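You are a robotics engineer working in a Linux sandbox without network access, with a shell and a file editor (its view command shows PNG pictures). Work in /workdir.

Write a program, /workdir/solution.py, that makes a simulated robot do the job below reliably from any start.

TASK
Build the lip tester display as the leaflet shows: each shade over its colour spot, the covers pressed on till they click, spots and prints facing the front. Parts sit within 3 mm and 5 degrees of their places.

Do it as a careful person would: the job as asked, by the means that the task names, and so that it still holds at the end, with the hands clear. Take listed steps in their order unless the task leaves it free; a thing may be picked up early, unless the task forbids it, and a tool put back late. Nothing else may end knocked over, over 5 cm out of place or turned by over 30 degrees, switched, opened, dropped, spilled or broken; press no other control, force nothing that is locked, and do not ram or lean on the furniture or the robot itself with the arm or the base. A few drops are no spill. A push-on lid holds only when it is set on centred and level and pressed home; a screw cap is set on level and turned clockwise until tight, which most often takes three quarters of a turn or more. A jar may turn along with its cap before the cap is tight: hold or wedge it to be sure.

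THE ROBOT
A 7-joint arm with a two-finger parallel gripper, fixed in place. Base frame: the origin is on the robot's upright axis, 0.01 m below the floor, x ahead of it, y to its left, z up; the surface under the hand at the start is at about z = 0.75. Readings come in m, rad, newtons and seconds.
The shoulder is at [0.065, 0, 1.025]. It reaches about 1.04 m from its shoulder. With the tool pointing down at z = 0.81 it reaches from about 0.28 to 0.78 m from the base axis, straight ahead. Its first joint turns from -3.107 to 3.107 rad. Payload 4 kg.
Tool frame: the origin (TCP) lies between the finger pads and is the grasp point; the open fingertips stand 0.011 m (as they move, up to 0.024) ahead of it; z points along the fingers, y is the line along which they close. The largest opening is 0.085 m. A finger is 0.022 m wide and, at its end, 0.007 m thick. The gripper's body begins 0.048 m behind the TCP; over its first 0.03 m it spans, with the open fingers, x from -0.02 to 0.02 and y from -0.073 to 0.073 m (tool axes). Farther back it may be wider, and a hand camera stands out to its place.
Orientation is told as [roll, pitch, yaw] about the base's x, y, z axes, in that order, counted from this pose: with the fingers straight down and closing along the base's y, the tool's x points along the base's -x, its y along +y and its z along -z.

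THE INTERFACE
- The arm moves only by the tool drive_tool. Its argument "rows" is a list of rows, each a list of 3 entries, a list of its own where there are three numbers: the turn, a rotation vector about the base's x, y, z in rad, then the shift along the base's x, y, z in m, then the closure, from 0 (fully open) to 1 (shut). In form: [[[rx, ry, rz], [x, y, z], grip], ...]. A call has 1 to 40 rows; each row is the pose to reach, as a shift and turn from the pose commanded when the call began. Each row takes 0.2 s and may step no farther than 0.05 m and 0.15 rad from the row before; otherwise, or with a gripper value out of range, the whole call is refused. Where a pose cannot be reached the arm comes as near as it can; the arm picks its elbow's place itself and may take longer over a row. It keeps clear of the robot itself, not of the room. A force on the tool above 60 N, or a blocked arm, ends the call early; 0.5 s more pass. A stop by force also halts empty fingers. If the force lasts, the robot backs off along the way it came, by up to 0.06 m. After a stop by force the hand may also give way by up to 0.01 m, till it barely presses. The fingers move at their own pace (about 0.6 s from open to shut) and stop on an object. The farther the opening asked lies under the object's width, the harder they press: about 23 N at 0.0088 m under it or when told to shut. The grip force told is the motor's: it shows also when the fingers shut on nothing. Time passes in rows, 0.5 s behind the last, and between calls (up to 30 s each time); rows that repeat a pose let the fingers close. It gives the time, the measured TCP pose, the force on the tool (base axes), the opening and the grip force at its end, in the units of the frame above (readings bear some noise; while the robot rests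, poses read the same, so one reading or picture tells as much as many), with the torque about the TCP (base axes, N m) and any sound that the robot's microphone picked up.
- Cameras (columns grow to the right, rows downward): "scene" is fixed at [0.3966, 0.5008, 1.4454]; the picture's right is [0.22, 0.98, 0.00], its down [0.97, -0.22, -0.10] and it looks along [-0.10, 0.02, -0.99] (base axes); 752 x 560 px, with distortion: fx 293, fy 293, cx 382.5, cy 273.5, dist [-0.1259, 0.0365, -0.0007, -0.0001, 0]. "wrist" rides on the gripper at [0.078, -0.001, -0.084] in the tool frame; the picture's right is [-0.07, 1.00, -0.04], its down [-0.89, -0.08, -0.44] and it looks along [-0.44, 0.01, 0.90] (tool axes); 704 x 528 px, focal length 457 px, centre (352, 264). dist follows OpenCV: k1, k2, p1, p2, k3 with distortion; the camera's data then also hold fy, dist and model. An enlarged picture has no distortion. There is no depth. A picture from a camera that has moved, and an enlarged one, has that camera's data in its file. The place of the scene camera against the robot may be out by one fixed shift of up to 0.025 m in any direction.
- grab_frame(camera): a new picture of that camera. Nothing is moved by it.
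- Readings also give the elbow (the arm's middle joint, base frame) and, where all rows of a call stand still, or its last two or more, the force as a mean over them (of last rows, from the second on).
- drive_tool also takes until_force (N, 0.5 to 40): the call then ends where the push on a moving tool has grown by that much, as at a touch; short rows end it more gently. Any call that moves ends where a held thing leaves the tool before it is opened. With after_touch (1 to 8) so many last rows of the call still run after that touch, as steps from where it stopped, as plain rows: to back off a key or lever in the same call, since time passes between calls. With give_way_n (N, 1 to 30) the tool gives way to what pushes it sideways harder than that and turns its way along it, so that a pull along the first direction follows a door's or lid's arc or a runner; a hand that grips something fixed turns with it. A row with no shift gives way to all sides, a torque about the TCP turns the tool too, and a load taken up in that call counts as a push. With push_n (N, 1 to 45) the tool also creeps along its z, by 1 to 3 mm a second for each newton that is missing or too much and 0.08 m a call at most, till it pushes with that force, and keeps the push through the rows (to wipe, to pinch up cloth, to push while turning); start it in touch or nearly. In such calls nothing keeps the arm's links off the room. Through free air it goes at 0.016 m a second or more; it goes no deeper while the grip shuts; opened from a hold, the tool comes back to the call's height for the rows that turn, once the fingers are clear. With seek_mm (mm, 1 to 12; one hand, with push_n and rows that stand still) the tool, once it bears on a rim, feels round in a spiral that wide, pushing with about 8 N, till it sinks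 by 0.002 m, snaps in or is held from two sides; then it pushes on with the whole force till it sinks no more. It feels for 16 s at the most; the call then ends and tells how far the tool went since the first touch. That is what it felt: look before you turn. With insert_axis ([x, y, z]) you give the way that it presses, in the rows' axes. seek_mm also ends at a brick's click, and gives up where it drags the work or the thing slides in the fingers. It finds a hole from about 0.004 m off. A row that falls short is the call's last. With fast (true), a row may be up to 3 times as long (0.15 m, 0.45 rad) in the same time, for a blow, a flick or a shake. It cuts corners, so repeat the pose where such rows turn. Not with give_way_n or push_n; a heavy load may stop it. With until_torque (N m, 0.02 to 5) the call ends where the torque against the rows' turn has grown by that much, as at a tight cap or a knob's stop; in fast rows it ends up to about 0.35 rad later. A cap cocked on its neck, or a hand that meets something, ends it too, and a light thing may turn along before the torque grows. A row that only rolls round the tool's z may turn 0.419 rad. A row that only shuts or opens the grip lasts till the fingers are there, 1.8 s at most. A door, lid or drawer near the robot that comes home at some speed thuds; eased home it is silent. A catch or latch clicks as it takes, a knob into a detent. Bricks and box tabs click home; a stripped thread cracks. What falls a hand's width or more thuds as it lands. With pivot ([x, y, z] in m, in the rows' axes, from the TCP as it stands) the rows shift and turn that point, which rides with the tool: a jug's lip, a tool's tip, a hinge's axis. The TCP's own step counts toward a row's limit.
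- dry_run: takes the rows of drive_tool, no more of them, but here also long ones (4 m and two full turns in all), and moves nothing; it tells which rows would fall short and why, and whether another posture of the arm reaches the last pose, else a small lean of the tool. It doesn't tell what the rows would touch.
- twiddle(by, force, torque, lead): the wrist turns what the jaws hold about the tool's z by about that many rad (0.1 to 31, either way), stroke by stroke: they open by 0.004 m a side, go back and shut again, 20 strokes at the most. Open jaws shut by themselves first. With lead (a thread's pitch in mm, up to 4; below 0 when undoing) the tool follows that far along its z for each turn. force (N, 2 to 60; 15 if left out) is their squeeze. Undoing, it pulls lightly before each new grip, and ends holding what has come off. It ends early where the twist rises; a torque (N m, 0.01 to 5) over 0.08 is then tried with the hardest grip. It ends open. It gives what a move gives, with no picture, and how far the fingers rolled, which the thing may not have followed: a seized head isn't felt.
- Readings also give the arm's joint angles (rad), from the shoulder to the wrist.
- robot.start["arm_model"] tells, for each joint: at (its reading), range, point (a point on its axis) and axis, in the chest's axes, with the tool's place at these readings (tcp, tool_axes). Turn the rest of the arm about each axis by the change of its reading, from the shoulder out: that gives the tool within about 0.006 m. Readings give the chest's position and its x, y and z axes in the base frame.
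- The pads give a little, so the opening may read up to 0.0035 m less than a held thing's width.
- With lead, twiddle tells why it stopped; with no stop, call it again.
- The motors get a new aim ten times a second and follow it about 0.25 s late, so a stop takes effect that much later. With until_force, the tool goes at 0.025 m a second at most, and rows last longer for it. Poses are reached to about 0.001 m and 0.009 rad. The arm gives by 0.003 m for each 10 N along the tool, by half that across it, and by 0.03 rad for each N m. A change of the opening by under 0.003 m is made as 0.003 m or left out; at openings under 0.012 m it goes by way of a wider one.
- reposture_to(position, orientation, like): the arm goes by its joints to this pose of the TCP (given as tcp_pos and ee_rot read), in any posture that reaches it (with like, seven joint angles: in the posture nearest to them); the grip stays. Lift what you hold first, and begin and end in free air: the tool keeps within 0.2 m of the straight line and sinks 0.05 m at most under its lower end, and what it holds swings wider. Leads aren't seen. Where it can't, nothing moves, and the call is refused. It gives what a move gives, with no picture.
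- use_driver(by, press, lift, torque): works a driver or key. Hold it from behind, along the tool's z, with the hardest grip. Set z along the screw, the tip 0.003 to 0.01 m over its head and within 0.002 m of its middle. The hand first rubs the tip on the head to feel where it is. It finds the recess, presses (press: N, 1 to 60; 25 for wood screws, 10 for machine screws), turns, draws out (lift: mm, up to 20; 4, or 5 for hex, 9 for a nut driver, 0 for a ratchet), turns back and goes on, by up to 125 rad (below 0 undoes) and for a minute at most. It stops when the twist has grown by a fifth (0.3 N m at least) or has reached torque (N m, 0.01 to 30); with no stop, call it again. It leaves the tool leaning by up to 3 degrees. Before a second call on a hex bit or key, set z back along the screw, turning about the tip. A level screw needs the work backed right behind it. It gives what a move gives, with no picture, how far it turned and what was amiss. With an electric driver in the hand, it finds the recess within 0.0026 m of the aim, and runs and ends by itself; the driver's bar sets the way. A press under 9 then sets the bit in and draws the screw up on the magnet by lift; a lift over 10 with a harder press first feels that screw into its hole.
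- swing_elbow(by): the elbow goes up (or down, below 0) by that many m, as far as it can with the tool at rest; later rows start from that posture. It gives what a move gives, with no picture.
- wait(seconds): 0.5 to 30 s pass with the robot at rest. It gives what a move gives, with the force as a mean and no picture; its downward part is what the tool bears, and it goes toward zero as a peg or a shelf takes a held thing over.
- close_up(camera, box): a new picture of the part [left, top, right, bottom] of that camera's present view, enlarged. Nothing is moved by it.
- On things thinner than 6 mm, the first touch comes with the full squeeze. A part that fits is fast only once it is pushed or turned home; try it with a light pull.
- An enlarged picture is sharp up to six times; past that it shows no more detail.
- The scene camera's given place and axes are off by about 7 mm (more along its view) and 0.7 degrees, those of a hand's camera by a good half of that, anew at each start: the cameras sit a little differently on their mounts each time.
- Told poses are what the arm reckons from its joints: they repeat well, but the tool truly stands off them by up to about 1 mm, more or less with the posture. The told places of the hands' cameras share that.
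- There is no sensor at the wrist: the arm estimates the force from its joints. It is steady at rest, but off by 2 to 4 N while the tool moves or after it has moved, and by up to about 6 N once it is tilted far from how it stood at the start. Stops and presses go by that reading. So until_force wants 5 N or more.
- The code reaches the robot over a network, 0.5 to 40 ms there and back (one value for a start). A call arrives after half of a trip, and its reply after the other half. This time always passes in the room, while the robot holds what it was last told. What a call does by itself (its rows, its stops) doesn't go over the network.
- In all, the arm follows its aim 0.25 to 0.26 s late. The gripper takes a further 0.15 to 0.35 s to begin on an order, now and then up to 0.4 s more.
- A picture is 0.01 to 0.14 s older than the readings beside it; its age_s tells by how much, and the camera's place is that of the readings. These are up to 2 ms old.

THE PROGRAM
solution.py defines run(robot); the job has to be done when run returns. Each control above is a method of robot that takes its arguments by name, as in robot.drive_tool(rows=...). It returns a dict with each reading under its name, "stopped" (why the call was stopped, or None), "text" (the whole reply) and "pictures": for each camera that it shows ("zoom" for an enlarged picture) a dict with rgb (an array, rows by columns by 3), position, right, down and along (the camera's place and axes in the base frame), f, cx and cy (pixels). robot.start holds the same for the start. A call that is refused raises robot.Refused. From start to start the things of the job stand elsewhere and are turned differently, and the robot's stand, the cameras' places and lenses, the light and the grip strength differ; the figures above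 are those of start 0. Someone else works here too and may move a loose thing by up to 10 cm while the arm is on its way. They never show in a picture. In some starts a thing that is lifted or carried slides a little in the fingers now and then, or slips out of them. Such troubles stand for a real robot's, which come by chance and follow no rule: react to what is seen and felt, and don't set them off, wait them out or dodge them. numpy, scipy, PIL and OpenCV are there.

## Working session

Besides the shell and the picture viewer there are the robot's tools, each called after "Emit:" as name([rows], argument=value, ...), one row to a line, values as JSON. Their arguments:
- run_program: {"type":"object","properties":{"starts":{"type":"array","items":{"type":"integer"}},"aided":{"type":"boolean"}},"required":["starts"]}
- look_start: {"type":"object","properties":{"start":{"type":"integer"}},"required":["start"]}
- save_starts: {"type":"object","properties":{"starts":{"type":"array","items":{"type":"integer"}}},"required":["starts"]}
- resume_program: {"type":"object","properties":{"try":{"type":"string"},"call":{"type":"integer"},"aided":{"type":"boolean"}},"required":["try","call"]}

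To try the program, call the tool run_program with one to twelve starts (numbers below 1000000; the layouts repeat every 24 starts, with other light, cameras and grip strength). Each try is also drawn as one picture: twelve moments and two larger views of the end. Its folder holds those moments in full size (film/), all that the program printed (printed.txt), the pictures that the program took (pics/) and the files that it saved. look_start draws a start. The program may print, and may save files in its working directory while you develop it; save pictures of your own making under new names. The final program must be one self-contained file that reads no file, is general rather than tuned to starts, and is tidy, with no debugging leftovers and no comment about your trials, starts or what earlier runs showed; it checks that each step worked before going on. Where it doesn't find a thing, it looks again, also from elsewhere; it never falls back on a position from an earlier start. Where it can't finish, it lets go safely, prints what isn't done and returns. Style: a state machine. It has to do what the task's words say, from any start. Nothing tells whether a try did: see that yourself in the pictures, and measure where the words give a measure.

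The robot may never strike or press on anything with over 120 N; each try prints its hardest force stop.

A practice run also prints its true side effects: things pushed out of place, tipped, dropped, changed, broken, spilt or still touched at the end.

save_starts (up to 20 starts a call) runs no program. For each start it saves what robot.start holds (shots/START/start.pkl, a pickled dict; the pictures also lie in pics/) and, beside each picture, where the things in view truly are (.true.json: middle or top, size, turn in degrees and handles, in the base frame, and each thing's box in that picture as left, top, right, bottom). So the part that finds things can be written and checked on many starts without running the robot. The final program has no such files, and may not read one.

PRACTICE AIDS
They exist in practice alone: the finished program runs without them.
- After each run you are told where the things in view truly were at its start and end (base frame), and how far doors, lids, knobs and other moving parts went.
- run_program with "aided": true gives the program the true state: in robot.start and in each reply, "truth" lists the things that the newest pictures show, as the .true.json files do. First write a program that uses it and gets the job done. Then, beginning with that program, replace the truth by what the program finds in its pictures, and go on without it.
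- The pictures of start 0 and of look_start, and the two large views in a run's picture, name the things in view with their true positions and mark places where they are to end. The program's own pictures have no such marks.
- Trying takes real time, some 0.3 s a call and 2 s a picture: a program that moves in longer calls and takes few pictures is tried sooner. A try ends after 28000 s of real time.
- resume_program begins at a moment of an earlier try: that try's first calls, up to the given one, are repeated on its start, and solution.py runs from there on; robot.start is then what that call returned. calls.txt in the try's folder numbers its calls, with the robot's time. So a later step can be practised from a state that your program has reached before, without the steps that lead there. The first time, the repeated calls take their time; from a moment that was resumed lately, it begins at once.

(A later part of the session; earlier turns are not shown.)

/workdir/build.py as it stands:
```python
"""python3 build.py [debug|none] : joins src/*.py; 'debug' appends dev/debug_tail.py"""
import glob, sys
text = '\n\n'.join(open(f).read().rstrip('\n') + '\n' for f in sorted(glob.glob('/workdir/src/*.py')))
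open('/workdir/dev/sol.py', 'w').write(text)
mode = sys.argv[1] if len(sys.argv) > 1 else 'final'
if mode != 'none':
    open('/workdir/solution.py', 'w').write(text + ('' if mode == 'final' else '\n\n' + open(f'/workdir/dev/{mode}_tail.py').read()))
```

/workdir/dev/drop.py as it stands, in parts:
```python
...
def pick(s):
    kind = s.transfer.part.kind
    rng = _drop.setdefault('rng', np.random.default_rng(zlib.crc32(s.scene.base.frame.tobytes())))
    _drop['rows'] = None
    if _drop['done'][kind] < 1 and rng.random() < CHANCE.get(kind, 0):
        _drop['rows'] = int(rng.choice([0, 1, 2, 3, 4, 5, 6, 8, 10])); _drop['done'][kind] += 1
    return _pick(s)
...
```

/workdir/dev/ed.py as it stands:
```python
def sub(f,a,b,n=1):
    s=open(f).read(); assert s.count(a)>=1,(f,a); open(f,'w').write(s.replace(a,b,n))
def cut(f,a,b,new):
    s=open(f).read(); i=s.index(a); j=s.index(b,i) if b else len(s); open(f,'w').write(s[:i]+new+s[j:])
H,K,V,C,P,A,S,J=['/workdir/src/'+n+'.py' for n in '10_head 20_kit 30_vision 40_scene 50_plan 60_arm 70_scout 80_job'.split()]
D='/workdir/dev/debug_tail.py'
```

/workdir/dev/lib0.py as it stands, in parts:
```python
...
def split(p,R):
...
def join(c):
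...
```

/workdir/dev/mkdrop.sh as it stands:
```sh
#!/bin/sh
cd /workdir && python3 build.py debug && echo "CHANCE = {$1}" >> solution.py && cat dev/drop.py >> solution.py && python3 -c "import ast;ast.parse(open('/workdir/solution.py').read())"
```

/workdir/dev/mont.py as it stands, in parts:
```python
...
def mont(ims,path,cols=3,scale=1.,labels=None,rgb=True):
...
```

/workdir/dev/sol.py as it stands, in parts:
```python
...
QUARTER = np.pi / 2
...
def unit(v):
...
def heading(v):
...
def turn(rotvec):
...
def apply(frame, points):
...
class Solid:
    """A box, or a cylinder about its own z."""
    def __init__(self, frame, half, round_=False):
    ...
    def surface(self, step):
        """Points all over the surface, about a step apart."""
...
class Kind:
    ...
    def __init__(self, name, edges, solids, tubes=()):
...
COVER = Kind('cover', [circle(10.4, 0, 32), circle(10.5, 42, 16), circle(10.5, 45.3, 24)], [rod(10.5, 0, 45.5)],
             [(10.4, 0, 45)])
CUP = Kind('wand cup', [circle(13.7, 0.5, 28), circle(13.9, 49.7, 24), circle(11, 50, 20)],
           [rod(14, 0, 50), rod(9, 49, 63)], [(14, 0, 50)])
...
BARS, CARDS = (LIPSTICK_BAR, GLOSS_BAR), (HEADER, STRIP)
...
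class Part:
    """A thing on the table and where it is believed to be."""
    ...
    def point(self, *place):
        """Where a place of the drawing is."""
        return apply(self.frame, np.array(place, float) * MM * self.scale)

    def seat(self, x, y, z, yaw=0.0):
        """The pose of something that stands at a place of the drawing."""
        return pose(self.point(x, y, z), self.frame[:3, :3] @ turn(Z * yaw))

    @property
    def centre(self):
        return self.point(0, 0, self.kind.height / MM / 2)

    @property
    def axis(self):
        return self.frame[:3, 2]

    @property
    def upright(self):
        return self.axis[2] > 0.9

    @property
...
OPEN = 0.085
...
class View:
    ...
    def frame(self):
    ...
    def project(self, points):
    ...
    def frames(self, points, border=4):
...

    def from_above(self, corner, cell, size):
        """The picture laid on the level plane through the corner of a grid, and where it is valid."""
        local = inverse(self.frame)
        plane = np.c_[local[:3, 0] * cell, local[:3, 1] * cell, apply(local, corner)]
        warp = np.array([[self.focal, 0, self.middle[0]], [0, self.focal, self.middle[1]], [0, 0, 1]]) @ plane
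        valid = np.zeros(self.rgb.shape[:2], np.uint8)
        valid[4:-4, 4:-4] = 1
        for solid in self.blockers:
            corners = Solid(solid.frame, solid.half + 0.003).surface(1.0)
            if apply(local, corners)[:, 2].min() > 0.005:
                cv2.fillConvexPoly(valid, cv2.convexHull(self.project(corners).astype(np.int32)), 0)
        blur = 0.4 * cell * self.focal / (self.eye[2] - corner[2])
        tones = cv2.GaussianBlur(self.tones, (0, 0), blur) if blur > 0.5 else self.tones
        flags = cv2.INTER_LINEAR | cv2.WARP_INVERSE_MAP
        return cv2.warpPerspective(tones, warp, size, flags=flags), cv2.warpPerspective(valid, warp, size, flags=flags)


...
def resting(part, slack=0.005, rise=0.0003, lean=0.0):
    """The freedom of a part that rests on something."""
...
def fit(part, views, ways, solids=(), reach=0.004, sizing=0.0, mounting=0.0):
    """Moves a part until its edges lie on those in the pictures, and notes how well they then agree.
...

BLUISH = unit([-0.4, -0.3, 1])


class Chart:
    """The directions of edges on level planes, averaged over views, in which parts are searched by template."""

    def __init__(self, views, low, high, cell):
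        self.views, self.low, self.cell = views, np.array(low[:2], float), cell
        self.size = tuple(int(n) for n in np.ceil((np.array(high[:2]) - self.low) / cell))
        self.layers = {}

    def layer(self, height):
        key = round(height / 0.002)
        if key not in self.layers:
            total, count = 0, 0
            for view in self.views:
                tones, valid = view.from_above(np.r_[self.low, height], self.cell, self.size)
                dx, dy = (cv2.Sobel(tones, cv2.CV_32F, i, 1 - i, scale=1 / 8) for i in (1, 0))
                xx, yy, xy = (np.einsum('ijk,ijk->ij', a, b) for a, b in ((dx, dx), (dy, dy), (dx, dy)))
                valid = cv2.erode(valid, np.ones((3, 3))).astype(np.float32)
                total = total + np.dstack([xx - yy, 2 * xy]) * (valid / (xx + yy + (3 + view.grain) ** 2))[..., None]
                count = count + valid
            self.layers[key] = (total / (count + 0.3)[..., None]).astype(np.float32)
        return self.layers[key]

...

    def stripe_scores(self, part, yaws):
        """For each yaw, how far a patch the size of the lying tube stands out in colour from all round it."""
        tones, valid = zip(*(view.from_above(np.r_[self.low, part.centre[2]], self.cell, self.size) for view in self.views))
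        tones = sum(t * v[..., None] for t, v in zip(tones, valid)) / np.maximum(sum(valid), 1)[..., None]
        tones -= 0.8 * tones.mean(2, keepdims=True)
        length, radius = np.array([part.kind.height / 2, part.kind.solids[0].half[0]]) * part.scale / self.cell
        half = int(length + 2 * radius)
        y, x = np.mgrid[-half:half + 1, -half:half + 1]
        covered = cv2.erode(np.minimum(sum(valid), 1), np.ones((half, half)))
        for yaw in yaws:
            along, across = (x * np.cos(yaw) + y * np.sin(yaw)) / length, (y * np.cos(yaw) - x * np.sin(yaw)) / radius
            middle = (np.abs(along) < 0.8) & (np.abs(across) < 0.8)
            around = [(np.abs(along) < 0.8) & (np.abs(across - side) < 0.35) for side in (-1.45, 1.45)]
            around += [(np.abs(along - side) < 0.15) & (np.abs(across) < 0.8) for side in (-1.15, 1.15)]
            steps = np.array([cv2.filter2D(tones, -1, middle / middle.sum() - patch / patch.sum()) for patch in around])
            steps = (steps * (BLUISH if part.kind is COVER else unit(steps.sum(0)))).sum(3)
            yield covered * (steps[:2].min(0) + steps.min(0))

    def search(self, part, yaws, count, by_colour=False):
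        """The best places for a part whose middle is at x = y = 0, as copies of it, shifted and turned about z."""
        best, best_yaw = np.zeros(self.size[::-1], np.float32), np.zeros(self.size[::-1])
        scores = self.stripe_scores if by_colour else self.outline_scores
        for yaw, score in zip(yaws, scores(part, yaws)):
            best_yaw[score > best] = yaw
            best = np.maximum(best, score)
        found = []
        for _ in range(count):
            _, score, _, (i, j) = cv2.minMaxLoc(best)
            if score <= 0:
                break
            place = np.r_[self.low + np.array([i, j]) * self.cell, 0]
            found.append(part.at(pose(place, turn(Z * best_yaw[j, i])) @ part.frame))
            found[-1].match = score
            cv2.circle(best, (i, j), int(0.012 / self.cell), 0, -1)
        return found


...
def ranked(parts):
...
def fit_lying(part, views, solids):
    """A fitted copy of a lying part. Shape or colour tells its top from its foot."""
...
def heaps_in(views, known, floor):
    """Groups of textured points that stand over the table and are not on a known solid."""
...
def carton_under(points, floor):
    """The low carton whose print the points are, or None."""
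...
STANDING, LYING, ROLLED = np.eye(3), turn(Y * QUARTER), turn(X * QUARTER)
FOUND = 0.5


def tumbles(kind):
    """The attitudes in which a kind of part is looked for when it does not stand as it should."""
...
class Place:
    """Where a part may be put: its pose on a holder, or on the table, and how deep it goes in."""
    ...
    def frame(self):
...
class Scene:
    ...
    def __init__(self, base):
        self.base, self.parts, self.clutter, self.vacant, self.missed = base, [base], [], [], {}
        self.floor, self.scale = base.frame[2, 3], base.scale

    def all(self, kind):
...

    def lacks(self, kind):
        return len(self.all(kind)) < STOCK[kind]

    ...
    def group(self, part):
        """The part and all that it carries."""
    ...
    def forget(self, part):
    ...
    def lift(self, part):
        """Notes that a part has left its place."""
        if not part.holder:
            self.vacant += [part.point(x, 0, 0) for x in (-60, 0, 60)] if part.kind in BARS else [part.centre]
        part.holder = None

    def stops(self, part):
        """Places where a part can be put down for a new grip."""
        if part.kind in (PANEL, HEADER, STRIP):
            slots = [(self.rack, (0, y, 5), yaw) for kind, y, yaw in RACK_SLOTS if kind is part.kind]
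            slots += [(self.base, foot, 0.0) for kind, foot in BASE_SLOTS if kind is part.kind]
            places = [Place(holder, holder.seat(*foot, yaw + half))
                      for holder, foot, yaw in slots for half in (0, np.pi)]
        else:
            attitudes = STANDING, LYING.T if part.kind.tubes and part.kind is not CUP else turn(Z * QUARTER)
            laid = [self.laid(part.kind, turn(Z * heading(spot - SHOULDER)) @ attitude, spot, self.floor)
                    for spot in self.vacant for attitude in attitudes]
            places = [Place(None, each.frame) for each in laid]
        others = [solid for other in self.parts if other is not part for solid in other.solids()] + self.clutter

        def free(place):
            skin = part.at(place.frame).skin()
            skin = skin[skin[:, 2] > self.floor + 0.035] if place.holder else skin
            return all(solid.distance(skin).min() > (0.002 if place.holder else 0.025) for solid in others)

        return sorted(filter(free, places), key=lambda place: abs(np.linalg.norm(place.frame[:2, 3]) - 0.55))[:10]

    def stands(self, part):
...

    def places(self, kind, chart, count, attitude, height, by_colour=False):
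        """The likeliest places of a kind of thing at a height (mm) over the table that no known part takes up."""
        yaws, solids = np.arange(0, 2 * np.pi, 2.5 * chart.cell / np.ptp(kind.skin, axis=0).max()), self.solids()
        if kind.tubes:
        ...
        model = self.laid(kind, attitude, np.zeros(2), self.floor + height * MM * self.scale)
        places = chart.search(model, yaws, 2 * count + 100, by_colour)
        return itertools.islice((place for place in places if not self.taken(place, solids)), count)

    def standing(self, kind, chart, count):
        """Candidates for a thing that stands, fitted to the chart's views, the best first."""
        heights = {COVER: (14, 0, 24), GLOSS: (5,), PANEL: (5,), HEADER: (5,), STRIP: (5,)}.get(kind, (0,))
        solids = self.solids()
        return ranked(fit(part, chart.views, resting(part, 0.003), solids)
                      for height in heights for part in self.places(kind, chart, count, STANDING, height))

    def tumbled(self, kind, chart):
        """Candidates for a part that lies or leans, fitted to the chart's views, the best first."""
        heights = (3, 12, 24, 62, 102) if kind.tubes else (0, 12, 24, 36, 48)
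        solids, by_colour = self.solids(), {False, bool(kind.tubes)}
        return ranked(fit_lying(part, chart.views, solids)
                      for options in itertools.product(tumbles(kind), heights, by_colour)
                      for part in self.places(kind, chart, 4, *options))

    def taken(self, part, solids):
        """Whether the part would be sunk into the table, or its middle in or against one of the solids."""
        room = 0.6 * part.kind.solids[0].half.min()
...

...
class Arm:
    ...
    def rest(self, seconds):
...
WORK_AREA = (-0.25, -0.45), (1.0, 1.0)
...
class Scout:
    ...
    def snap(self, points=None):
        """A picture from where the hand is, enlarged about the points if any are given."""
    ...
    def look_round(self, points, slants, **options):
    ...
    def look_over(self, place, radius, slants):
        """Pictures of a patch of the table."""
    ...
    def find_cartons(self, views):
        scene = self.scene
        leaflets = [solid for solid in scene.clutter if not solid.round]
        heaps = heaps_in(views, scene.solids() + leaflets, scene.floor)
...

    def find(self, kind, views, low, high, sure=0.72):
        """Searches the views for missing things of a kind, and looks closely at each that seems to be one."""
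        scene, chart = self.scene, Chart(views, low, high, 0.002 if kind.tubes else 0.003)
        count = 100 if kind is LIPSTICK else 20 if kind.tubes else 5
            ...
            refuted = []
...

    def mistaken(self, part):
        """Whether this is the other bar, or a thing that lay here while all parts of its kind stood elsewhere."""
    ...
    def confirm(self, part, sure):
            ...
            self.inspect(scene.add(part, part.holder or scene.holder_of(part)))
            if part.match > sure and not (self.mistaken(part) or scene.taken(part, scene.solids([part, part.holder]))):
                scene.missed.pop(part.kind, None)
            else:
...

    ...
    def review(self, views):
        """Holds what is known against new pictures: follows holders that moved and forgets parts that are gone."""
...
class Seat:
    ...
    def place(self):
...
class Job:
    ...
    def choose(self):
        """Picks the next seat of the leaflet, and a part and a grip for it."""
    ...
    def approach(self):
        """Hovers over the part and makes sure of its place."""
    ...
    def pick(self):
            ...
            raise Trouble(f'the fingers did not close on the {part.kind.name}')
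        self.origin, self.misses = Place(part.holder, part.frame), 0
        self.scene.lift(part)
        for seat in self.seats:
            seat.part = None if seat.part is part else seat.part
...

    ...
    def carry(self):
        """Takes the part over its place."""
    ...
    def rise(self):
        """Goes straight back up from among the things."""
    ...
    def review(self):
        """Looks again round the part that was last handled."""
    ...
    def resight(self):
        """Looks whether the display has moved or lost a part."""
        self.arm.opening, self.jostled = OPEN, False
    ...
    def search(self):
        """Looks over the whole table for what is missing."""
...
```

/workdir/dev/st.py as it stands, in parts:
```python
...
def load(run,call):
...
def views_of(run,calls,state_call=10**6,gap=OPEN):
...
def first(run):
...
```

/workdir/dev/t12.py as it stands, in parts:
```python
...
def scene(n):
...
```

```bash
cd /workdir/dev && export OMP_NUM_THREADS=1 && cat > /tmp/e.py <<'E'
from ed import *
sub(C,"attitudes = STANDING, LYING.T if part.kind.tubes and part.kind is not CUP else turn(Z * QUARTER)",
      "attitudes = STANDING, ROLLED if part.kind.tubes and part.kind is not CUP else turn(Z * QUARTER)")
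sub(C,"""        return sorted(filter(free, places), key=lambda place: abs(np.linalg.norm(place.frame[:2, 3]) - 0.55))[:10]
""","""        def remoteness(place):
            return np.hypot(np.linalg.norm(place.frame[:2, 3]) - 0.55, 0.1 * (heading(place.frame[:2, 3]) - 0.7))

        return sorted(filter(free, places), key=remoteness)[:10]
""")
# former places
sub(C,"self.base, self.parts, self.clutter, self.vacant, self.missed = base, [base], [], [], {}",
      "self.base, self.parts, self.clutter, self.missed = base, [base], [], {}\n        self.vacant, self.origins = [], []")
sub(C,'''        """Notes that a part has left its place."""
        if not part.holder:
            self.vacant += [part.point(x, 0, 0) for x in (-60, 0, 60)] if part.kind in BARS else [part.centre]
        part.holder = None
''','''        """Notes that a part has left its place, and gives that place."""
        if not part.holder:
            self.vacant += [part.point(x, 0, 0) for x in (-60, 0, 60)] if part.kind in BARS else [part.centre]
        origin, part.holder = Place(part.holder, part.frame), None
        self.origins.append((part.kind, origin))
        return origin
''')
sub(J,"""        self.origin, self.misses = Place(part.holder, part.frame), 0
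        self.scene.lift(part)
""","""        self.origin, self.misses = self.scene.lift(part), 0
""")
sub(C,"""        solids = self.solids()
        return ranked(fit(part, chart.views, resting(part, 0.003), solids)
                      for height in heights for part in self.places(kind, chart, count, STANDING, height))
""","""        guesses = [Part(kind, origin.frame, self.scale) for lifted, origin in self.origins if lifted is kind]
        guesses += [part for height in heights for part in self.places(kind, chart, count, STANDING, height)]
        solids = self.solids()
        return ranked(fit(part, chart.views, resting(part, 0.003), solids) for part in guesses)
""")
sub(C,'''"""Candidates for a thing that stands, fitted to the chart's views, the best first."""''','''"""Candidates for a thing that stands or is back where it was taken, fitted to the views, the best first."""''')
sub(S,"""            if part.match > sure and not (self.mistaken(part) or scene.taken(part, scene.solids([part, part.holder]))):
""","""            others = scene.solids([part, part.holder] if part.upright else [part])
            if part.match > sure and not (self.mistaken(part) or scene.taken(part, others)):
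""")
# ways of searching
sub(V,'''    def stripe_scores(self, part, yaws):
        """For each yaw, how far a patch the size of the lying tube stands out in colour from all round it."""
''','''    def stripe_scores(self, part, yaws, hue=None):
        """For each yaw, how far a patch the size of the lying tube stands out from all round it, in any or one hue."""
''')
sub(V,"(BLUISH if part.kind is COVER else unit(steps.sum(0)))","(unit(steps.sum(0)) if hue is None else hue)")
sub(V,"def search(self, part, yaws, count, by_colour=False):","def search(self, part, yaws, count, scores=outline_scores):")
sub(V,"""        scores = self.stripe_scores if by_colour else self.outline_scores
        for yaw, score in zip(yaws, scores(part, yaws)):""","""        for yaw, score in zip(yaws, scores(self, part, yaws)):""")
sub(V,"BLUISH = unit([-0.4, -0.3, 1])\n\n\n","")
sub(C,"FOUND = 0.5\n","BLUISH = unit([-0.4, -0.3, 1])\nFOUND = 0.5\n")
sub(C,"def places(self, kind, chart, count, attitude, height, by_colour=False):","def places(self, kind, chart, count, attitude, height, scores=Chart.outline_scores):")
sub(C,"2 * count + 100, by_colour)","2 * count + 100, scores)")
sub(C,"""        solids, by_colour = self.solids(), {False, bool(kind.tubes)}
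""","""        solids, scores = self.solids(), [Chart.outline_scores]
        if kind.tubes:
            scores += [Chart.stripe_scores] + [partial(Chart.stripe_scores, hue=BLUISH)] * (kind is COVER)
""")
sub(C,"heights, by_colour)","heights, scores)")
E
PYTHONPATH=$PYTHONPATH:. python3 /tmp/e.py && python3 ../build.py none && cat > /tmp/a.py <<'E'
from st import *
V=views_of('039_start109',[494,497,499])
j=load('039_start109',490); sc=j.scene
lost=min(sc.all(COVER),key=lambda p:np.linalg.norm(p.centre[:2]-[.594,0])); sc.forget(lost)
t=time.time(); R=sc.tumbled(COVER,Chart(V,lost.centre-.3,lost.centre+.3,.002)); print(time.time()-t)
for p in R[:5]: print(p.match,p.centre,p.axis)
j=load('039_start110',343); j.jostled=False; j.scout=None; print(j.choose().__name__, j.place.frame[:3,2:].T, j.transfer.cost)
E
PYTHONPATH=$PYTHONPATH:. python3 /tmp/a.py; cat ../resume.py
```

```text
16.247248649597168
0.5584415584415584 [0.517 0.293 0.853] [-0.168  0.902 -0.399]
0.5228673948182 [0.804 0.256 0.817] [-0.461  0.875  0.149]
0.49766972248370833 [0.802 0.266 0.815] [-0.586  0.741  0.327]
0.4530036573824675 [0.504 0.212 0.857] [-0.523  0.66   0.539]
0.442573039939529 [0.723 0.222 0.854] [-0.043  0.898 -0.437]
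approach [[ 0.999  0.05   0.   ]
 [-0.001  0.541  0.753]] 0.4739193909082673
"""python3 resume.py RUN CALL [experiment.py] : builds a solution.py that restores the state saved at that call"""
import sys,subprocess,pickle,glob
subprocess.run(['python3','/workdir/build.py','debug'])
d=glob.glob('/workdir/runs/'+sys.argv[1])[0]; S=pickle.load(open(d+'/states.pkl','rb')); call=max(c for c in S if c<=int(sys.argv[2]))
print('resume',d.split('/')[-1],call)
open('/workdir/solution.py','a').write(f'''
def restored(robot):
    s = pickle.loads({pickle.dumps(S[call])!r})
    robot = _Robot(robot); _S['n'] = {call}; robot.start = robot.wait(seconds=0.5)
    j = Job(robot); kinds = {{k.name: k for k in globals().values() if isinstance(k, Kind)}}
    P = [Part(kinds[n], f, s['scale']) for n, f, c, h in s['parts']]
    for p, (n, f, c, h) in zip(P, s['parts']): p.colour = c; p.known = True; p.holder = None if h is None else P[h]
    sc = Scene(P[0]); sc.parts = P; sc.floor = s['floor']; sc.clutter = [Solid(*c) for c in s['clutter']]; sc.vacant = s['vacant']
    j.scene = j.scout.scene = sc; j.steps = leaflet(sc.base); j.homes = {{P[i]: f for i, f in s['homes'].items()}}
    for seat, i in zip(j.seats, s['seats']): seat.part = None if i is None else P[i]
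    j.scout.mount[:] = s['mount']; j.arm.opening = s['opening']
    return j
def experiment(j):
    def survey(): return j.choose
    j.survey = survey; j.run()
def run(robot):
    try: experiment(restored(robot))
    except Exception: LOG(traceback.format_exc()); print(traceback.format_exc()[-600:])
    _verdict(robot)
'''+(open(sys.argv[3]).read() if len(sys.argv)>3 else ''))
```

```bash
cd /workdir/dev && export OMP_NUM_THREADS=1 && cat > /tmp/a.py <<'E'
from st import *
j=load('039_start109',490); sc=j.scene; c=np.array([.55,-.179,.75])
lost=min(sc.all(COVER),key=lambda p:np.linalg.norm(p.centre[:2]-[.594,0])); sc.forget(lost)
for V,area in ((views_of('039_start109',[494,497,499]),(lost.centre-.3,lost.centre+.3)),(views_of('039_start109',range(530,556)),WORK_AREA)):
  ch=Chart(V,*area,.002); print(len(V))
  for s in (Chart.outline_scores,Chart.stripe_scores):
    P=list(sc.places(COVER,ch,40,LYING,3,s))
    k=[(i,round(p.match,2),(p.centre-c).round(3),round(fit_lying(p,V,[]).match,2)) for i,p in enumerate(P) if np.linalg.norm((p.centre-c)[:2])<.02]
    print([(round(p.match,2),p.centre[:2].round(2).tolist(),int(sum(v.frames(p.centre) for v in V))) for p in P[:6]],k)
E
PYTHONPATH=$PYTHONPATH:. python3 /tmp/a.py
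```

```text
3
[(0.45, [0.62, -0.04], 3), (0.45, [0.55, -0.02], 3), (0.44, [0.61, -0.07], 3), (0.44, [0.54, -0.01], 3), (0.44, [0.84, 0.22], 1), (0.43, [0.7, 0.05], 3)] [(26, 0.39, array([ 0.003, -0.002,  0.004]), np.float64(0.56))]
[(18.3, [0.42, -0.14], 3), (17.93, [0.38, 0.25], 2), (12.36, [0.41, -0.14], 3), (11.64, [0.4, 0.22], 2), (10.73, [0.54, -0.01], 3), (10.59, [0.53, -0.17], 3)] [(31, 7.7, array([-0.017, -0.006,  0.004]), np.float64(0.26)), (34, 7.0, array([0.001, 0.002, 0.004]), np.float64(0.56))]
12
[(0.72, [0.81, 0.3], 2), (0.71, [0.8, 0.31], 2), (0.7, [0.68, 0.48], 2), (0.65, [0.89, 0.2], 2), (0.64, [0.9, 0.19], 2), (0.63, [0.87, 0.22], 2)] []
[(136.63, [1.0, -0.37], 1), (66.12, [0.98, -0.37], 1), (57.55, [0.28, 0.74], 2), (47.14, [0.25, 0.68], 3), (39.67, [0.99, -0.36], 1), (35.55, [0.98, -0.27], 2)] []
```

```bash
cd /workdir && cat > dev/drops.py <<'E'
"""outcome of each drop or slip in the given runs"""
import sys,re,os
for d in sys.argv[1:]:
    if not os.path.exists(d+'/log.txt'): continue
    L=[l.rstrip() for l in open(d+'/log.txt')]; out=[]
    for i,l in enumerate(L):
        m=re.search(r'TROUBLE \w+ the (.*) slipped out',l)
        if not m: continue
        k=m.group(1); n=int(l[:4]); real='DROP' not in L[i-2]; res='END'; ev=''
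        name={'lipstick':' lipstick','lip gloss':'lip gloss'}.get(k,k[-9:]); at=''
        for x in L[i+1:]:
            if 'slipped out' in x: res='ok?'; break
            if 'look_over' in x and not at: at=''.join(re.findall(r"'%s', (\[[^\]]*\])"%name,x)).replace(' ','') or '-'
            if 'GIVEUP '+k in x: res='FAIL'; break
            if 'NOTE drag' in x: ev+='d'
            if 'regrip True' in x: ev+='r'
            if 'regrip False' in x: ev+='x'
            if re.search(r'follow display base  1\d',x) and ev[-1:]!='S': ev+='S'
            if 'CHOOSE' in x and 'CHOOSE '+k+' (' not in x or 'VERDICT all' in x: res='ok'; break
        out.append(f"{'REAL '*real}{k}@{n}{at} {ev} {res}")
    if out: print(d.split('/')[-1],'; '.join(out))
E
python3 dev/drops.py runs/02[5-9]* runs/03*
```

```text
031_start53 REAL cover@360-  ok
031_start58 REAL lipstick@293[456,280,752] r ok?; REAL lipstick@358[116,432,752]  ok; REAL header card@572-  END
031_start71 REAL lipstick bar@180[395,724,759] S END
032_start73 side panel@162- S ok; REAL lipstick bar@257-  ok; lip gloss@401[672,176,769]  ok; cover@532-  ok; wand cup@580[-200,-653,19] SxS FAIL; price strip@804[211,550,774] xdxdxdxdrxd FAIL; header card@955[-140,514,6] S FAIL
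032_start74 side panel@148-  ok; REAL gloss bar@223-  ok; lip gloss@335[582,446,742]  ok; wand cup@525[465,544,747] r FAIL; price strip@693[376,589,762] rrrrr FAIL; header card@856-  END
032_start75 lipstick@214[589,17,766] xSxSxS FAIL; lip gloss@363[605,7,838] S FAIL; cover@802-  ok; wand cup@885[666,-242,746] rrr ok; price strip@1042- S FAIL; header card@1317[439,46,748] S FAIL
032_start76 side panel@151-  ok; cover@353-  ok; wand cup@541[653,307,760] Sxdr END
032_start78 lipstick bar@182-  ok; lip gloss@314[599,-7,773]  ok; wand cup@491[549,127,764]  FAIL; price strip@695[356,358,752] xdSxS FAIL; header card@821[194,397,12] S FAIL
032_start83 gloss bar@199-  ok; lip gloss@299[537,483,751][481,379,789] S FAIL; price strip@706[131,658,771] xSxSxSxS FAIL; header card@946[164,355,753] S FAIL
034_start98 REAL price strip@479  END
039_start109 lipstick bar@240-  ok; gloss bar@277-  ok; lipstick@329[706,269,751]  ok; REAL cover@492- S FAIL; wand cup@797-  ok
039_start110 lipstick bar@194-  ok; gloss bar@233-  ok; lipstick@318[215,658,753] xdxdxSxSxS FAIL; wand cup@595[98,429,757]  ok
039_start112 lipstick bar@200-  ok; gloss bar@246-  ok; lipstick@284[308,302,758]  ok; lip gloss@418[326,359,757]  ok; wand cup@579[339,397,761]  ok
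039_start113 side panel@163- S END
039_start115 lipstick bar@218-  ok; gloss bar@256-  ok; lipstick@303[439,315,743] r ok; cover@592- xSr ok; wand cup@756[438,395,757] r ok
039_start117 lipstick bar@217- S END
039_start97 lipstick bar@197[342,549,769]  ok; gloss bar@237-  ok; wand cup@476[166,-1378,19] S FAIL
```

```bash
cd /workdir/dev && export OMP_NUM_THREADS=1 && cat > /tmp/e.py <<'E'
from ed import *
# back to one colour search per kind
sub(V,'''    def stripe_scores(self, part, yaws, hue=None):
        """For each yaw, how far a patch the size of the lying tube stands out from all round it, in any or one hue."""
''','''    def stripe_scores(self, part, yaws):
        """For each yaw, how far a patch the size of the lying tube stands out in colour from all round it."""
''')
sub(V,"(unit(steps.sum(0)) if hue is None else hue)","(BLUISH if part.kind is COVER else unit(steps.sum(0)))")
sub(V,"def search(self, part, yaws, count, scores=outline_scores):","def search(self, part, yaws, count, by_colour=False):")
sub(V,"""        for yaw, score in zip(yaws, scores(self, part, yaws)):""","""        scores = self.stripe_scores if by_colour else self.outline_scores
        for yaw, score in zip(yaws, scores(part, yaws)):""")
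sub(C,"BLUISH = unit([-0.4, -0.3, 1])\n","")
sub(V,"class Chart:","BLUISH = unit([-0.4, -0.3, 1])\n\n\nclass Chart:")
sub(C,"height, scores=Chart.outline_scores):","height, by_colour=False):")
sub(C,"2 * count + 100, scores)","2 * count + 100, by_colour)")
cut(C,"        solids, scores = self.solids(), [Chart","    def taken(",'''        solids, guesses = self.solids(), []
        for options in itertools.product(tumbles(kind), heights, {False, bool(kind.tubes)}):
            places = list(self.places(kind, chart, 40 if kind.tubes else 4, *options))
            guesses += places[:3] + ranked(fit(part, chart.views, resting(part, 0.003, 0.004, 0.1), solids)
                                           for part in places[3:])[:2]
        return ranked(fit_lying(part, chart.views, solids) for part in guesses)

''')
# leaflets are left out of the charts
sub(V,'''    def from_above(self, corner, cell, size):
        """The picture laid on the level plane through the corner of a grid, and where it is valid."""''','''    def from_above(self, corner, cell, size, ignored):
        """The picture laid on the level plane through the corner of a grid, and where it shows nothing ignored."""''')
sub(V,"""        for solid in self.blockers:
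            corners = Solid(solid.frame, solid.half + 0.003).surface(1.0)
            if apply(local, corners)[:, 2].min() > 0.005:
                cv2.fillConvexPoly(valid, cv2.convexHull(self.project(corners).astype(np.int32)), 0)
""","""        for solid in [*self.blockers, *ignored]:
            points = Solid(solid.frame, solid.half + 0.003).surface(0.05)
            points = points[apply(local, points)[:, 2] > 0.02]
            if len(points):
                cv2.fillConvexPoly(valid, cv2.convexHull(self.project(points).astype(np.int32)), 0)
""")
sub(V,"""    def __init__(self, views, low, high, cell):
        self.views, self.low, self.cell = views, np.array(low[:2], float), cell
""","""    def __init__(self, views, low, high, cell, ignored=()):
        self.views, self.low, self.cell, self.ignored = views, np.array(low[:2], float), cell, ignored
""")
sub(V,"""    def layer(self, height):
""","""    def pictures(self, height):
        return (view.from_above(np.r_[self.low, height], self.cell, self.size, self.ignored) for view in self.views)

    def layer(self, height):
""")
sub(V,"""            for view in self.views:
                tones, valid = view.from_above(np.r_[self.low, height], self.cell, self.size)
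""","""            for tones, valid in self.pictures(height):
""")
sub(V,"zip(*(view.from_above(np.r_[self.low, part.centre[2]], self.cell, self.size) for view in self.views))","zip(*self.pictures(part.centre[2]))")
sub(V,"cv2.erode(np.minimum(sum(valid), 1), np.ones((half, half)))","cv2.erode(np.uint8(sum(valid) > 1), np.ones((half, half)))")
sub(C,"""    def lacks(self, kind):""","""    @property
    def leaflets(self):
        return [solid for solid in self.clutter if not solid.round]

    def lacks(self, kind):""")
cut(S,"        leaflets = [solid for solid in scene.clutter","    def find(self","""        heaps = heaps_in(views, scene.solids() + scene.leaflets, scene.floor)
        scene.clutter = scene.leaflets + list(filter(None, (carton_under(heap, scene.floor) for heap in heaps)))

""")
sub(S,"Chart(views, low, high, 0.002 if kind.tubes else 0.003)","Chart(views, low, high, 0.002 if kind.tubes else 0.003, self.scene.leaflets)")
cut(J,'''        """Looks whether the display has moved or lost a part."""''',"    def search(",'''        """Looks from above and from the front whether the display has moved or lost a part."""
        scout, base = self.scout, self.scene.base
        self.arm.opening, self.jostled = OPEN, False
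        front = np.array([base.point(x, y, z) for x in range(-90, 91, 30) for y, z in ((-66, 40), (-36, 53), (9, 93))])
        scout.review(scout.look_over(base.centre, 0.16, (0.2, 0.5))
                     + scout.look_round(front, (0.85,), facing=-base.frame[:3, 1]))
        return self.choose

''')
E
PYTHONPATH=$PYTHONPATH:. python3 /tmp/e.py && python3 ../build.py none && grep -n "from_above" ../src/* && cat > /tmp/a.py <<'E'
from st import *
j=load('039_start109',490); sc=j.scene
lost=min(sc.all(COVER),key=lambda p:np.linalg.norm(p.centre[:2]-[.594,0])); sc.forget(lost)
for V,area in ((views_of('039_start109',[494,497,499]),(lost.centre-.3,lost.centre+.3)),(views_of('039_start109',range(530,554)),WORK_AREA)):
    t=time.time(); R=sc.tumbled(COVER,Chart(V,*area,.002,sc.leaflets)); print(time.time()-t)
    for p in R[:4]: print(p.match,p.centre,p.axis)
E
PYTHONPATH=$PYTHONPATH:. python3 /tmp/a.py; grep -l lyc t*.py
```

```text
../src/30_vision.py:66:    def from_above(self, corner, cell, size, ignored):
../src/30_vision.py:199:        return (view.from_above(np.r_[self.low, height], self.cell, self.size, self.ignored) for view in self.views)
t31.pyTraceback (most recent call last):
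  File "/tmp/a.py", line 5, in <module>
    t=time.time(); R=sc.tumbled(COVER,Chart(V,*area,.002,sc.leaflets)); print(time.time()-t)
                     ~~~~~~~~~~^^^^^^^^^^^^^^^^^^^^^^^^^^^^^^^^^^^^^^^
  File "/workdir/dev/sol.py", line 984, in tumbled
    places = list(self.places(kind, chart, 40 if kind.tubes else 4, *options))
                  ~~~~~~~~~~~^^^^^^^^^^^^^^^^^^^^^^^^^^^^^^^^^^^^^^^^^^^^^^^^
  File "/workdir/dev/sol.py", line 968, in places
    places = chart.search(model, yaws, 2 * count + 100, by_colour)
  File "/workdir/dev/sol.py", line 595, in search
    for yaw, score in zip(yaws, scores(part, yaws)):
                      ~~~^^^^^^^^^^^^^^^^^^^^^^^^^^
  File "/workdir/dev/sol.py", line 562, in outline_scores
    layers = {h: cv2.copyMakeBorder(self.layer(h), *[half] * 4, cv2.BORDER_CONSTANT) for h in set(heights)}
                                    ~~~~~~~~~~^^^
  File "/workdir/dev/sol.py", line 549, in layer
    total = total + np.dstack([xx - yy, 2 * xy]) * (valid / (xx + yy + (3 + view.grain) ** 2))[..., None]
                                                                            ^^^^
NameError: name 'view' is not defined. Did you mean: 'View'?
```

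```bash
cd /workdir/dev && export OMP_NUM_THREADS=1 && cat > /tmp/e.py <<'E'
from ed import *
sub(V,"for tones, valid in self.pictures(height):","for view, (tones, valid) in zip(self.views, self.pictures(height)):")
E
PYTHONPATH=$PYTHONPATH:. python3 /tmp/e.py && python3 ../build.py none && PYTHONPATH=$PYTHONPATH:. python3 /tmp/a.py; cat t31.py
```

```text
16.930250883102417
0.5620249174535275 [ 0.55  -0.18   0.751] [-0.99   0.141  0.002]
0.4473928213119507 [ 0.383 -0.02   0.855] [0.956 0.134 0.26 ]
0.4446931238527651 [ 0.345 -0.025  0.815] [0.99  0.138 0.001]
0.41030533984303474 [0.454 0.251 0.816] [-0.597  0.788 -0.152]
38.73611378669739
0.7222222222222222 [0.552 0.459 0.824] [ 0.807  0.584 -0.089]
0.4912103126125951 [0.427 0.363 0.845] [0.782 0.62  0.064]
0.47756622857358083 [0.136 0.61  0.76 ] [-0.323  0.869  0.375]
0.4538496804524617 [0.136 0.61  0.759] [-0.323  0.868  0.377]
from lyc import *
for run in runs()[int(sys.argv[1])::2]:
    if run[:3]<(sys.argv[2:] or ['0'])[0]: continue
    sc,V,tray,known=setup(run); need=4-len(sc.all(COVER))
    if not need: continue
    t0=time.time(); G=[]
    for p in sc.tumbled(COVER,Chart(V,tray.centre-.25,tray.centre+.25,.002)):
        if not sc.taken(p,sc.solids()+[s for g in G for s in g.solids()]): G.append(p)
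    print(run,need,' '.join('%.2f'%g.match for g in G[:need+2]),'t%d'%(time.time()-t0),end='; ',flush=True)
```

```bash
cd /workdir/dev && export OMP_NUM_THREADS=1 && sed -i 's/tray.centre+.25,.002)/tray.centre+.25,.002,sc.leaflets)/' t31.py && (python3 t31.py 0 031 > /tmp/o0 2>&1 & python3 t31.py 1 031 > /tmp/o1 2>&1; wait; cat /tmp/o0 /tmp/o1); cd .. && python3 resume.py 039_start109 490
```

```text
031_start66 1 0.61 0.42 0.37 t35; 031_start70 1 0.59 0.50 0.44 t31; 031_start87 2 0.73 0.64 0.42 0.41 t35; 032_start73 1 0.68 0.52 0.37 t31; 032_start75 3 0.70 0.67 0.61 0.45 0.44 t29; 032_start78 1 0.63 0.36 0.34 t33; 034_start100 2 0.64 0.51 0.34 0.28 t38; 034_start104 3 0.63 0.63 0.61 0.34 0.33 t38; 034_start108 1 0.54 0.36 0.31 t37; 039_start113 1 0.59 0.37 0.29 t35; 031_start58 1 0.64 0.51 0.45 t30; 031_start68 1 0.62 0.54 0.51 t25; 031_start71 1 0.67 0.49 0.41 t30; 032_start76 2 0.62 0.51 0.49 0.46 t27; 032_start83 1 0.63 0.39 0.36 t32; 034_start103 2 0.68 0.66 0.37 0.37 t35; 034_start105 1 0.64 0.29 0.28 t35; 039_start109 1 0.65 0.46 0.38 t33; 039_start112 3 0.67 0.65 0.63 0.42 0.35 t34; 039_start115 1 0.61 0.30 0.26 t39; 039_start97 1 0.66 0.41 0.34 t41; resume 039_start109 485
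```

Emit:
resume_program(try="039_start109", call=485, aided=true)

```text
start 109: the program ran to its end; ended at 1402 s after 300 calls; force stops 0; side effects: lb cap brown on the floor; picture: runs/041_start109/film.png
truly, at the start (base frame, m): display base middle [0.52, 0.384, 0.753], turned 39.0 degrees; stepped side panel middle [0.447, 0.603, 0.791], turned -154.0 degrees; stepped side panel middle [0.411, 0.586, 0.791], turned -154.0 degrees; lipstick bar middle [0.223, 0.401, 0.75], turned -51.0 degrees; gloss bar middle [0.286, 0.498, 0.75], turned -62.0 degrees; header card middle [0.481, 0.62, 0.848], turned 116.0 degrees; price strip middle [0.377, 0.569, 0.765], turned -64.0 degrees; matt lipstick middle [0.657, 0.316, 0.775], turned -118.0 degrees; matt lipstick middle [0.501, -0.018, 0.775], turned 165.0 degrees; matt lipstick middle [0.713, 0.205, 0.775], turned 46.0 degrees; matt lipstick middle [0.479, 0.195, 0.775], turned -10.0 degrees; sealed lip gloss middle [0.589, 0.166, 0.787], turned 25.0 degrees; sealed lip gloss middle [0.621, 0.137, 0.787], turned 114.0 degrees; sealed lip gloss middle [0.684, 0.079, 0.787], turned -180.0 degrees; sealed lip gloss middle [0.652, 0.108, 0.787], turned 8.0 degrees; wand cup middle [0.381, 0.234, 0.773], turned -45.0 degrees
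truly, at the end (base frame, m): display base middle [0.52, 0.384, 0.753], turned 39.0 degrees; stepped side panel middle [0.438, 0.332, 0.794], turned 39.0 degrees; stepped side panel middle [0.59, 0.453, 0.794], turned 39.0 degrees; lipstick bar middle [0.53, 0.374, 0.795], turned 39.0 degrees; gloss bar middle [0.501, 0.41, 0.835], turned 38.0 degrees; header card middle [0.481, 0.62, 0.848], turned 116.0 degrees; price strip middle [0.378, 0.569, 0.765], turned -64.0 degrees; matt lipstick middle [0.482, 0.336, 0.825], turned -48.0 degrees; matt lipstick middle [0.514, 0.362, 0.825], turned -92.0 degrees; matt lipstick middle [0.546, 0.386, 0.825], turned 68.0 degrees; matt lipstick middle [0.578, 0.412, 0.825], turned -79.0 degrees; sealed lip gloss middle [0.452, 0.372, 0.873], turned 50.0 degrees; sealed lip gloss middle [0.485, 0.398, 0.873], turned 139.0 degrees; sealed lip gloss middle [0.517, 0.424, 0.873], turned -141.0 degrees; sealed lip gloss middle [0.549, 0.449, 0.873], turned 45.0 degrees; wand cup middle [0.381, 0.234, 0.773], turned -45.0 degrees
pick: the cover slipped out of the fingers
Not done: 3 x cover, 1 x wand cup, 1 x price strip, 1 x header card
```

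```bash
cd /workdir && ls runs | tail -2; python3 dev/sum.py runs/041*; grep "inspect cover" runs/041*/log.txt | cut -c1-100 | head
```

```text
040_start136
041_start109
041_start109 |C !!@494 drive_tool stopped in row 7: the held thing left the tool; the commanded pose is now the measured one None  {@494 forget cover [594.4 -2.1 834.3] 0.00} {@494 pick the cover slipped out of the fingers} !!@495 drive_tool None thud, thud  [0.628, 0.269, 0.813, 1.597, -0.211, 1.101, 0.183] {@784 VERDICT ['lipstick[ 1.6 1.9 -0. ] y0 t0', 'lipstick[ 1.9 2. -0. ] y0 t0', 'lip gloss[ 2.4 0.8 -0.3] y0 t0', 'w}
 513  862   refit inspect cover  2 0.29 d [ 0.5  2.6 -0. ] -
 519  887   refit inspect cover lying 3 0.31 d [ 0.  -6.4  2.6] -
 525  894   refit inspect cover lying 3 0.21 d [-4.   0.9  0.1] -
 551  930   refit inspect cover  2 0.42 d [ 1.1 -2.   0. ] -
 555  937   refit inspect cover  2 0.32 d [-2.  -0.1  0. ] -
 559  943   refit inspect cover  2 0.38 d [-3.9  1.1  0. ] -
 563  953   refit inspect cover  2 0.15 d [ 0.5 -1.3 -0. ] -
 567  957   refit inspect cover  2 0.18 d [ 0.9  1.3 -0. ] -
 571  962   refit inspect cover  2 0.14 d [-2.6  0.5  0. ] -
 578 1006   refit inspect cover lying 3 0.26 d [ 1.7  1.1 -3.6] -
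```

```bash
cd /workdir && grep -h "slipped out" -B2 runs/031_start58/log.txt runs/031_start53/log.txt runs/031_start71/log.txt runs/032_start7[34]/log.txt | grep -A2 "left the tool" | cut -c1-130 | grep -v "^--" ; cat > dev/e4.py <<'E'
UNDER = 0.003
def experiment(j):
    j.choose(); j.approach()
    o = j.arm.open_to
    j.arm.open_to = lambda gap: o(gap or j.transfer.grip.width - UNDER)
    try: j.pick(); print('no slip', j.arm.gap); j.carry(); print('carried')
    except Trouble as t: print(t, j.arm.frame[:3, 3] * 1e3, j.arm.gap, j.arm.sounds)
    for i in range(3):
        j.scout.snap(); j.arm.rest(0.5)
    print(j.arm.sounds)
    j.rise(); j.arm.opening = OPEN
    j.scout.look_over(j.part.centre, 0.17, (0.0,))
E
python3 resume.py 039_start109 490 dev/e4.py
```

```text
 293  553    !! drive_tool stopped in row 5: the held thing left the tool; the commanded pose is now the measured one None  [0.567
 293  553 NOTE forget lipstick [394.9 268.3 877.2] 0.97
 293  553 TROUBLE carry the lipstick slipped out of the fingers -> recover tcp [394.1 267.4 883.3] gap 0.0
 358  699    !! drive_tool stopped in row 6: the held thing left the tool; the commanded pose is now the measured one thud  [1.429
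 358  699 NOTE forget lipstick [151.2 439.3 844.8] 0.77
 358  699 TROUBLE carry the lipstick slipped out of the fingers -> recover tcp [154.3 441.5 867.8] gap 0.0
 572 1087    !! drive_tool stopped in row 7: the held thing left the tool; the commanded pose is now the measured one None  [0.845
 572 1087 NOTE forget header card [286.9 678.2 909.4] 0.00
 572 1087 TROUBLE pick the header card slipped out of the fingers -> recover tcp [ 291.6  672.5 1011. ] gap 0.0
 360  576    !! drive_tool stopped in row 7: the held thing left the tool; the commanded pose is now the measured one None  [0.803
 360  576 NOTE forget cover [414.1 427.3 828.7] 0.93
 360  576 TROUBLE pick the cover slipped out of the fingers -> recover tcp [414.1 427.2 854.1] gap 0.0
 180  333    !! drive_tool stopped in row 7: the held thing left the tool; the commanded pose is now the measured one thud  [0.798
 180  333 NOTE forget lipstick bar [412.3 678.6 899.7] 0.95
 180  333 TROUBLE carry the lipstick bar slipped out of the fingers -> recover tcp [414.5 670.1 917.7] gap 0.0
 257  469    !! drive_tool stopped in row 6: the held thing left the tool; the commanded pose is now the measured one None  [1.59,
 257  469 NOTE forget lipstick bar [233.2 606.9 798.4] 0.95
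 257  469 TROUBLE pick the lipstick bar slipped out of the fingers -> recover tcp [233.2 606.8 813.8] gap 30.4
 223  380    !! drive_tool stopped in row 5: the held thing left the tool; the commanded pose is now the measured one None  [1.012
 223  380 NOTE forget gloss bar [258.2 600.6 780.5] 0.95
 223  380 TROUBLE pick the gloss bar slipped out of the fingers -> recover tcp [258.3 600.7 796.3] gap 0.0
resume 039_start109 485
```

Emit:
resume_program(try="039_start109", call=485)

```text
start 109: the program ran to its end; ended at 849 s after 20 calls; force stops 0; side effects: none; picture: runs/042_start109/film.png
truly, at the start (base frame, m): display base middle [0.52, 0.384, 0.753], turned 39.0 degrees; stepped side panel middle [0.447, 0.603, 0.791], turned -154.0 degrees; stepped side panel middle [0.411, 0.586, 0.791], turned -154.0 degrees; lipstick bar middle [0.223, 0.401, 0.75], turned -51.0 degrees; gloss bar middle [0.286, 0.498, 0.75], turned -62.0 degrees; header card middle [0.481, 0.62, 0.848], turned 116.0 degrees; price strip middle [0.377, 0.569, 0.765], turned -64.0 degrees; matt lipstick middle [0.657, 0.316, 0.775], turned -118.0 degrees; matt lipstick middle [0.501, -0.018, 0.775], turned 165.0 degrees; matt lipstick middle [0.713, 0.205, 0.775], turned 46.0 degrees; matt lipstick middle [0.479, 0.195, 0.775], turned -10.0 degrees; sealed lip gloss middle [0.589, 0.166, 0.787], turned 25.0 degrees; sealed lip gloss middle [0.621, 0.137, 0.787], turned 114.0 degrees; sealed lip gloss middle [0.684, 0.079, 0.787], turned -180.0 degrees; sealed lip gloss middle [0.652, 0.108, 0.787], turned 8.0 degrees; wand cup middle [0.381, 0.234, 0.773], turned -45.0 degrees
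truly, at the end (base frame, m): display base middle [0.52, 0.384, 0.753], turned 39.0 degrees; stepped side panel middle [0.438, 0.332, 0.794], turned 39.0 degrees; stepped side panel middle [0.59, 0.453, 0.794], turned 39.0 degrees; lipstick bar middle [0.53, 0.374, 0.795], turned 39.0 degrees; gloss bar middle [0.501, 0.41, 0.835], turned 38.0 degrees; header card middle [0.481, 0.62, 0.848], turned 116.0 degrees; price strip middle [0.378, 0.569, 0.765], turned -64.0 degrees; matt lipstick middle [0.482, 0.336, 0.825], turned -48.0 degrees; matt lipstick middle [0.514, 0.362, 0.825], turned -92.0 degrees; matt lipstick middle [0.546, 0.387, 0.825], turned 69.0 degrees; matt lipstick middle [0.578, 0.412, 0.825], turned -79.0 degrees; sealed lip gloss middle [0.452, 0.372, 0.873], turned 50.0 degrees; sealed lip gloss middle [0.485, 0.398, 0.873], turned 139.0 degrees; sealed lip gloss middle [0.517, 0.424, 0.873], turned -141.0 degrees; sealed lip gloss middle [0.549, 0.449, 0.873], turned 45.0 degrees; wand cup middle [0.381, 0.234, 0.773], turned -45.0 degrees
no slip 0.0208
carried
[]
```

```bash
cd /workdir/dev && ls ../runs/042*/pics | grep png | tail -8; python3 - <<'E'
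import glob,cv2
from mont import mont
F=sorted(glob.glob('/workdir/runs/042*/pics/*.png'))[-4:]
mont([cv2.imread(f) for f in F],'/tmp/p.png',4,.4,rgb=False)
E
```

```text
536_wrist.png
539_wrist.png
542_wrist.png
544_wrist.png
546_wrist.png
548_wrist.png
551_zoom.png
552_scene.png
```

View /tmp/p.png

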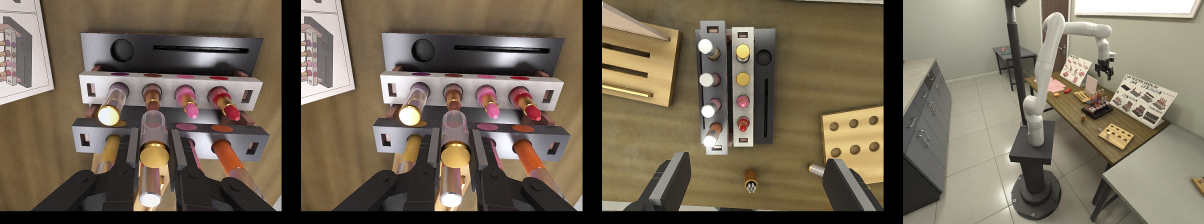

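```bash
cd /workdir && rm dev/e4.py && sed -i "s/_drop\['done'\]\[kind\] < 1/_drop['done'][kind] < (2 if kind.tubes else 1)/" dev/drop.py && sh dev/mkdrop.sh "PANEL:.3, LIPSTICK:.5, GLOSS:.5, COVER:.5"
```

```text
(no output)
```

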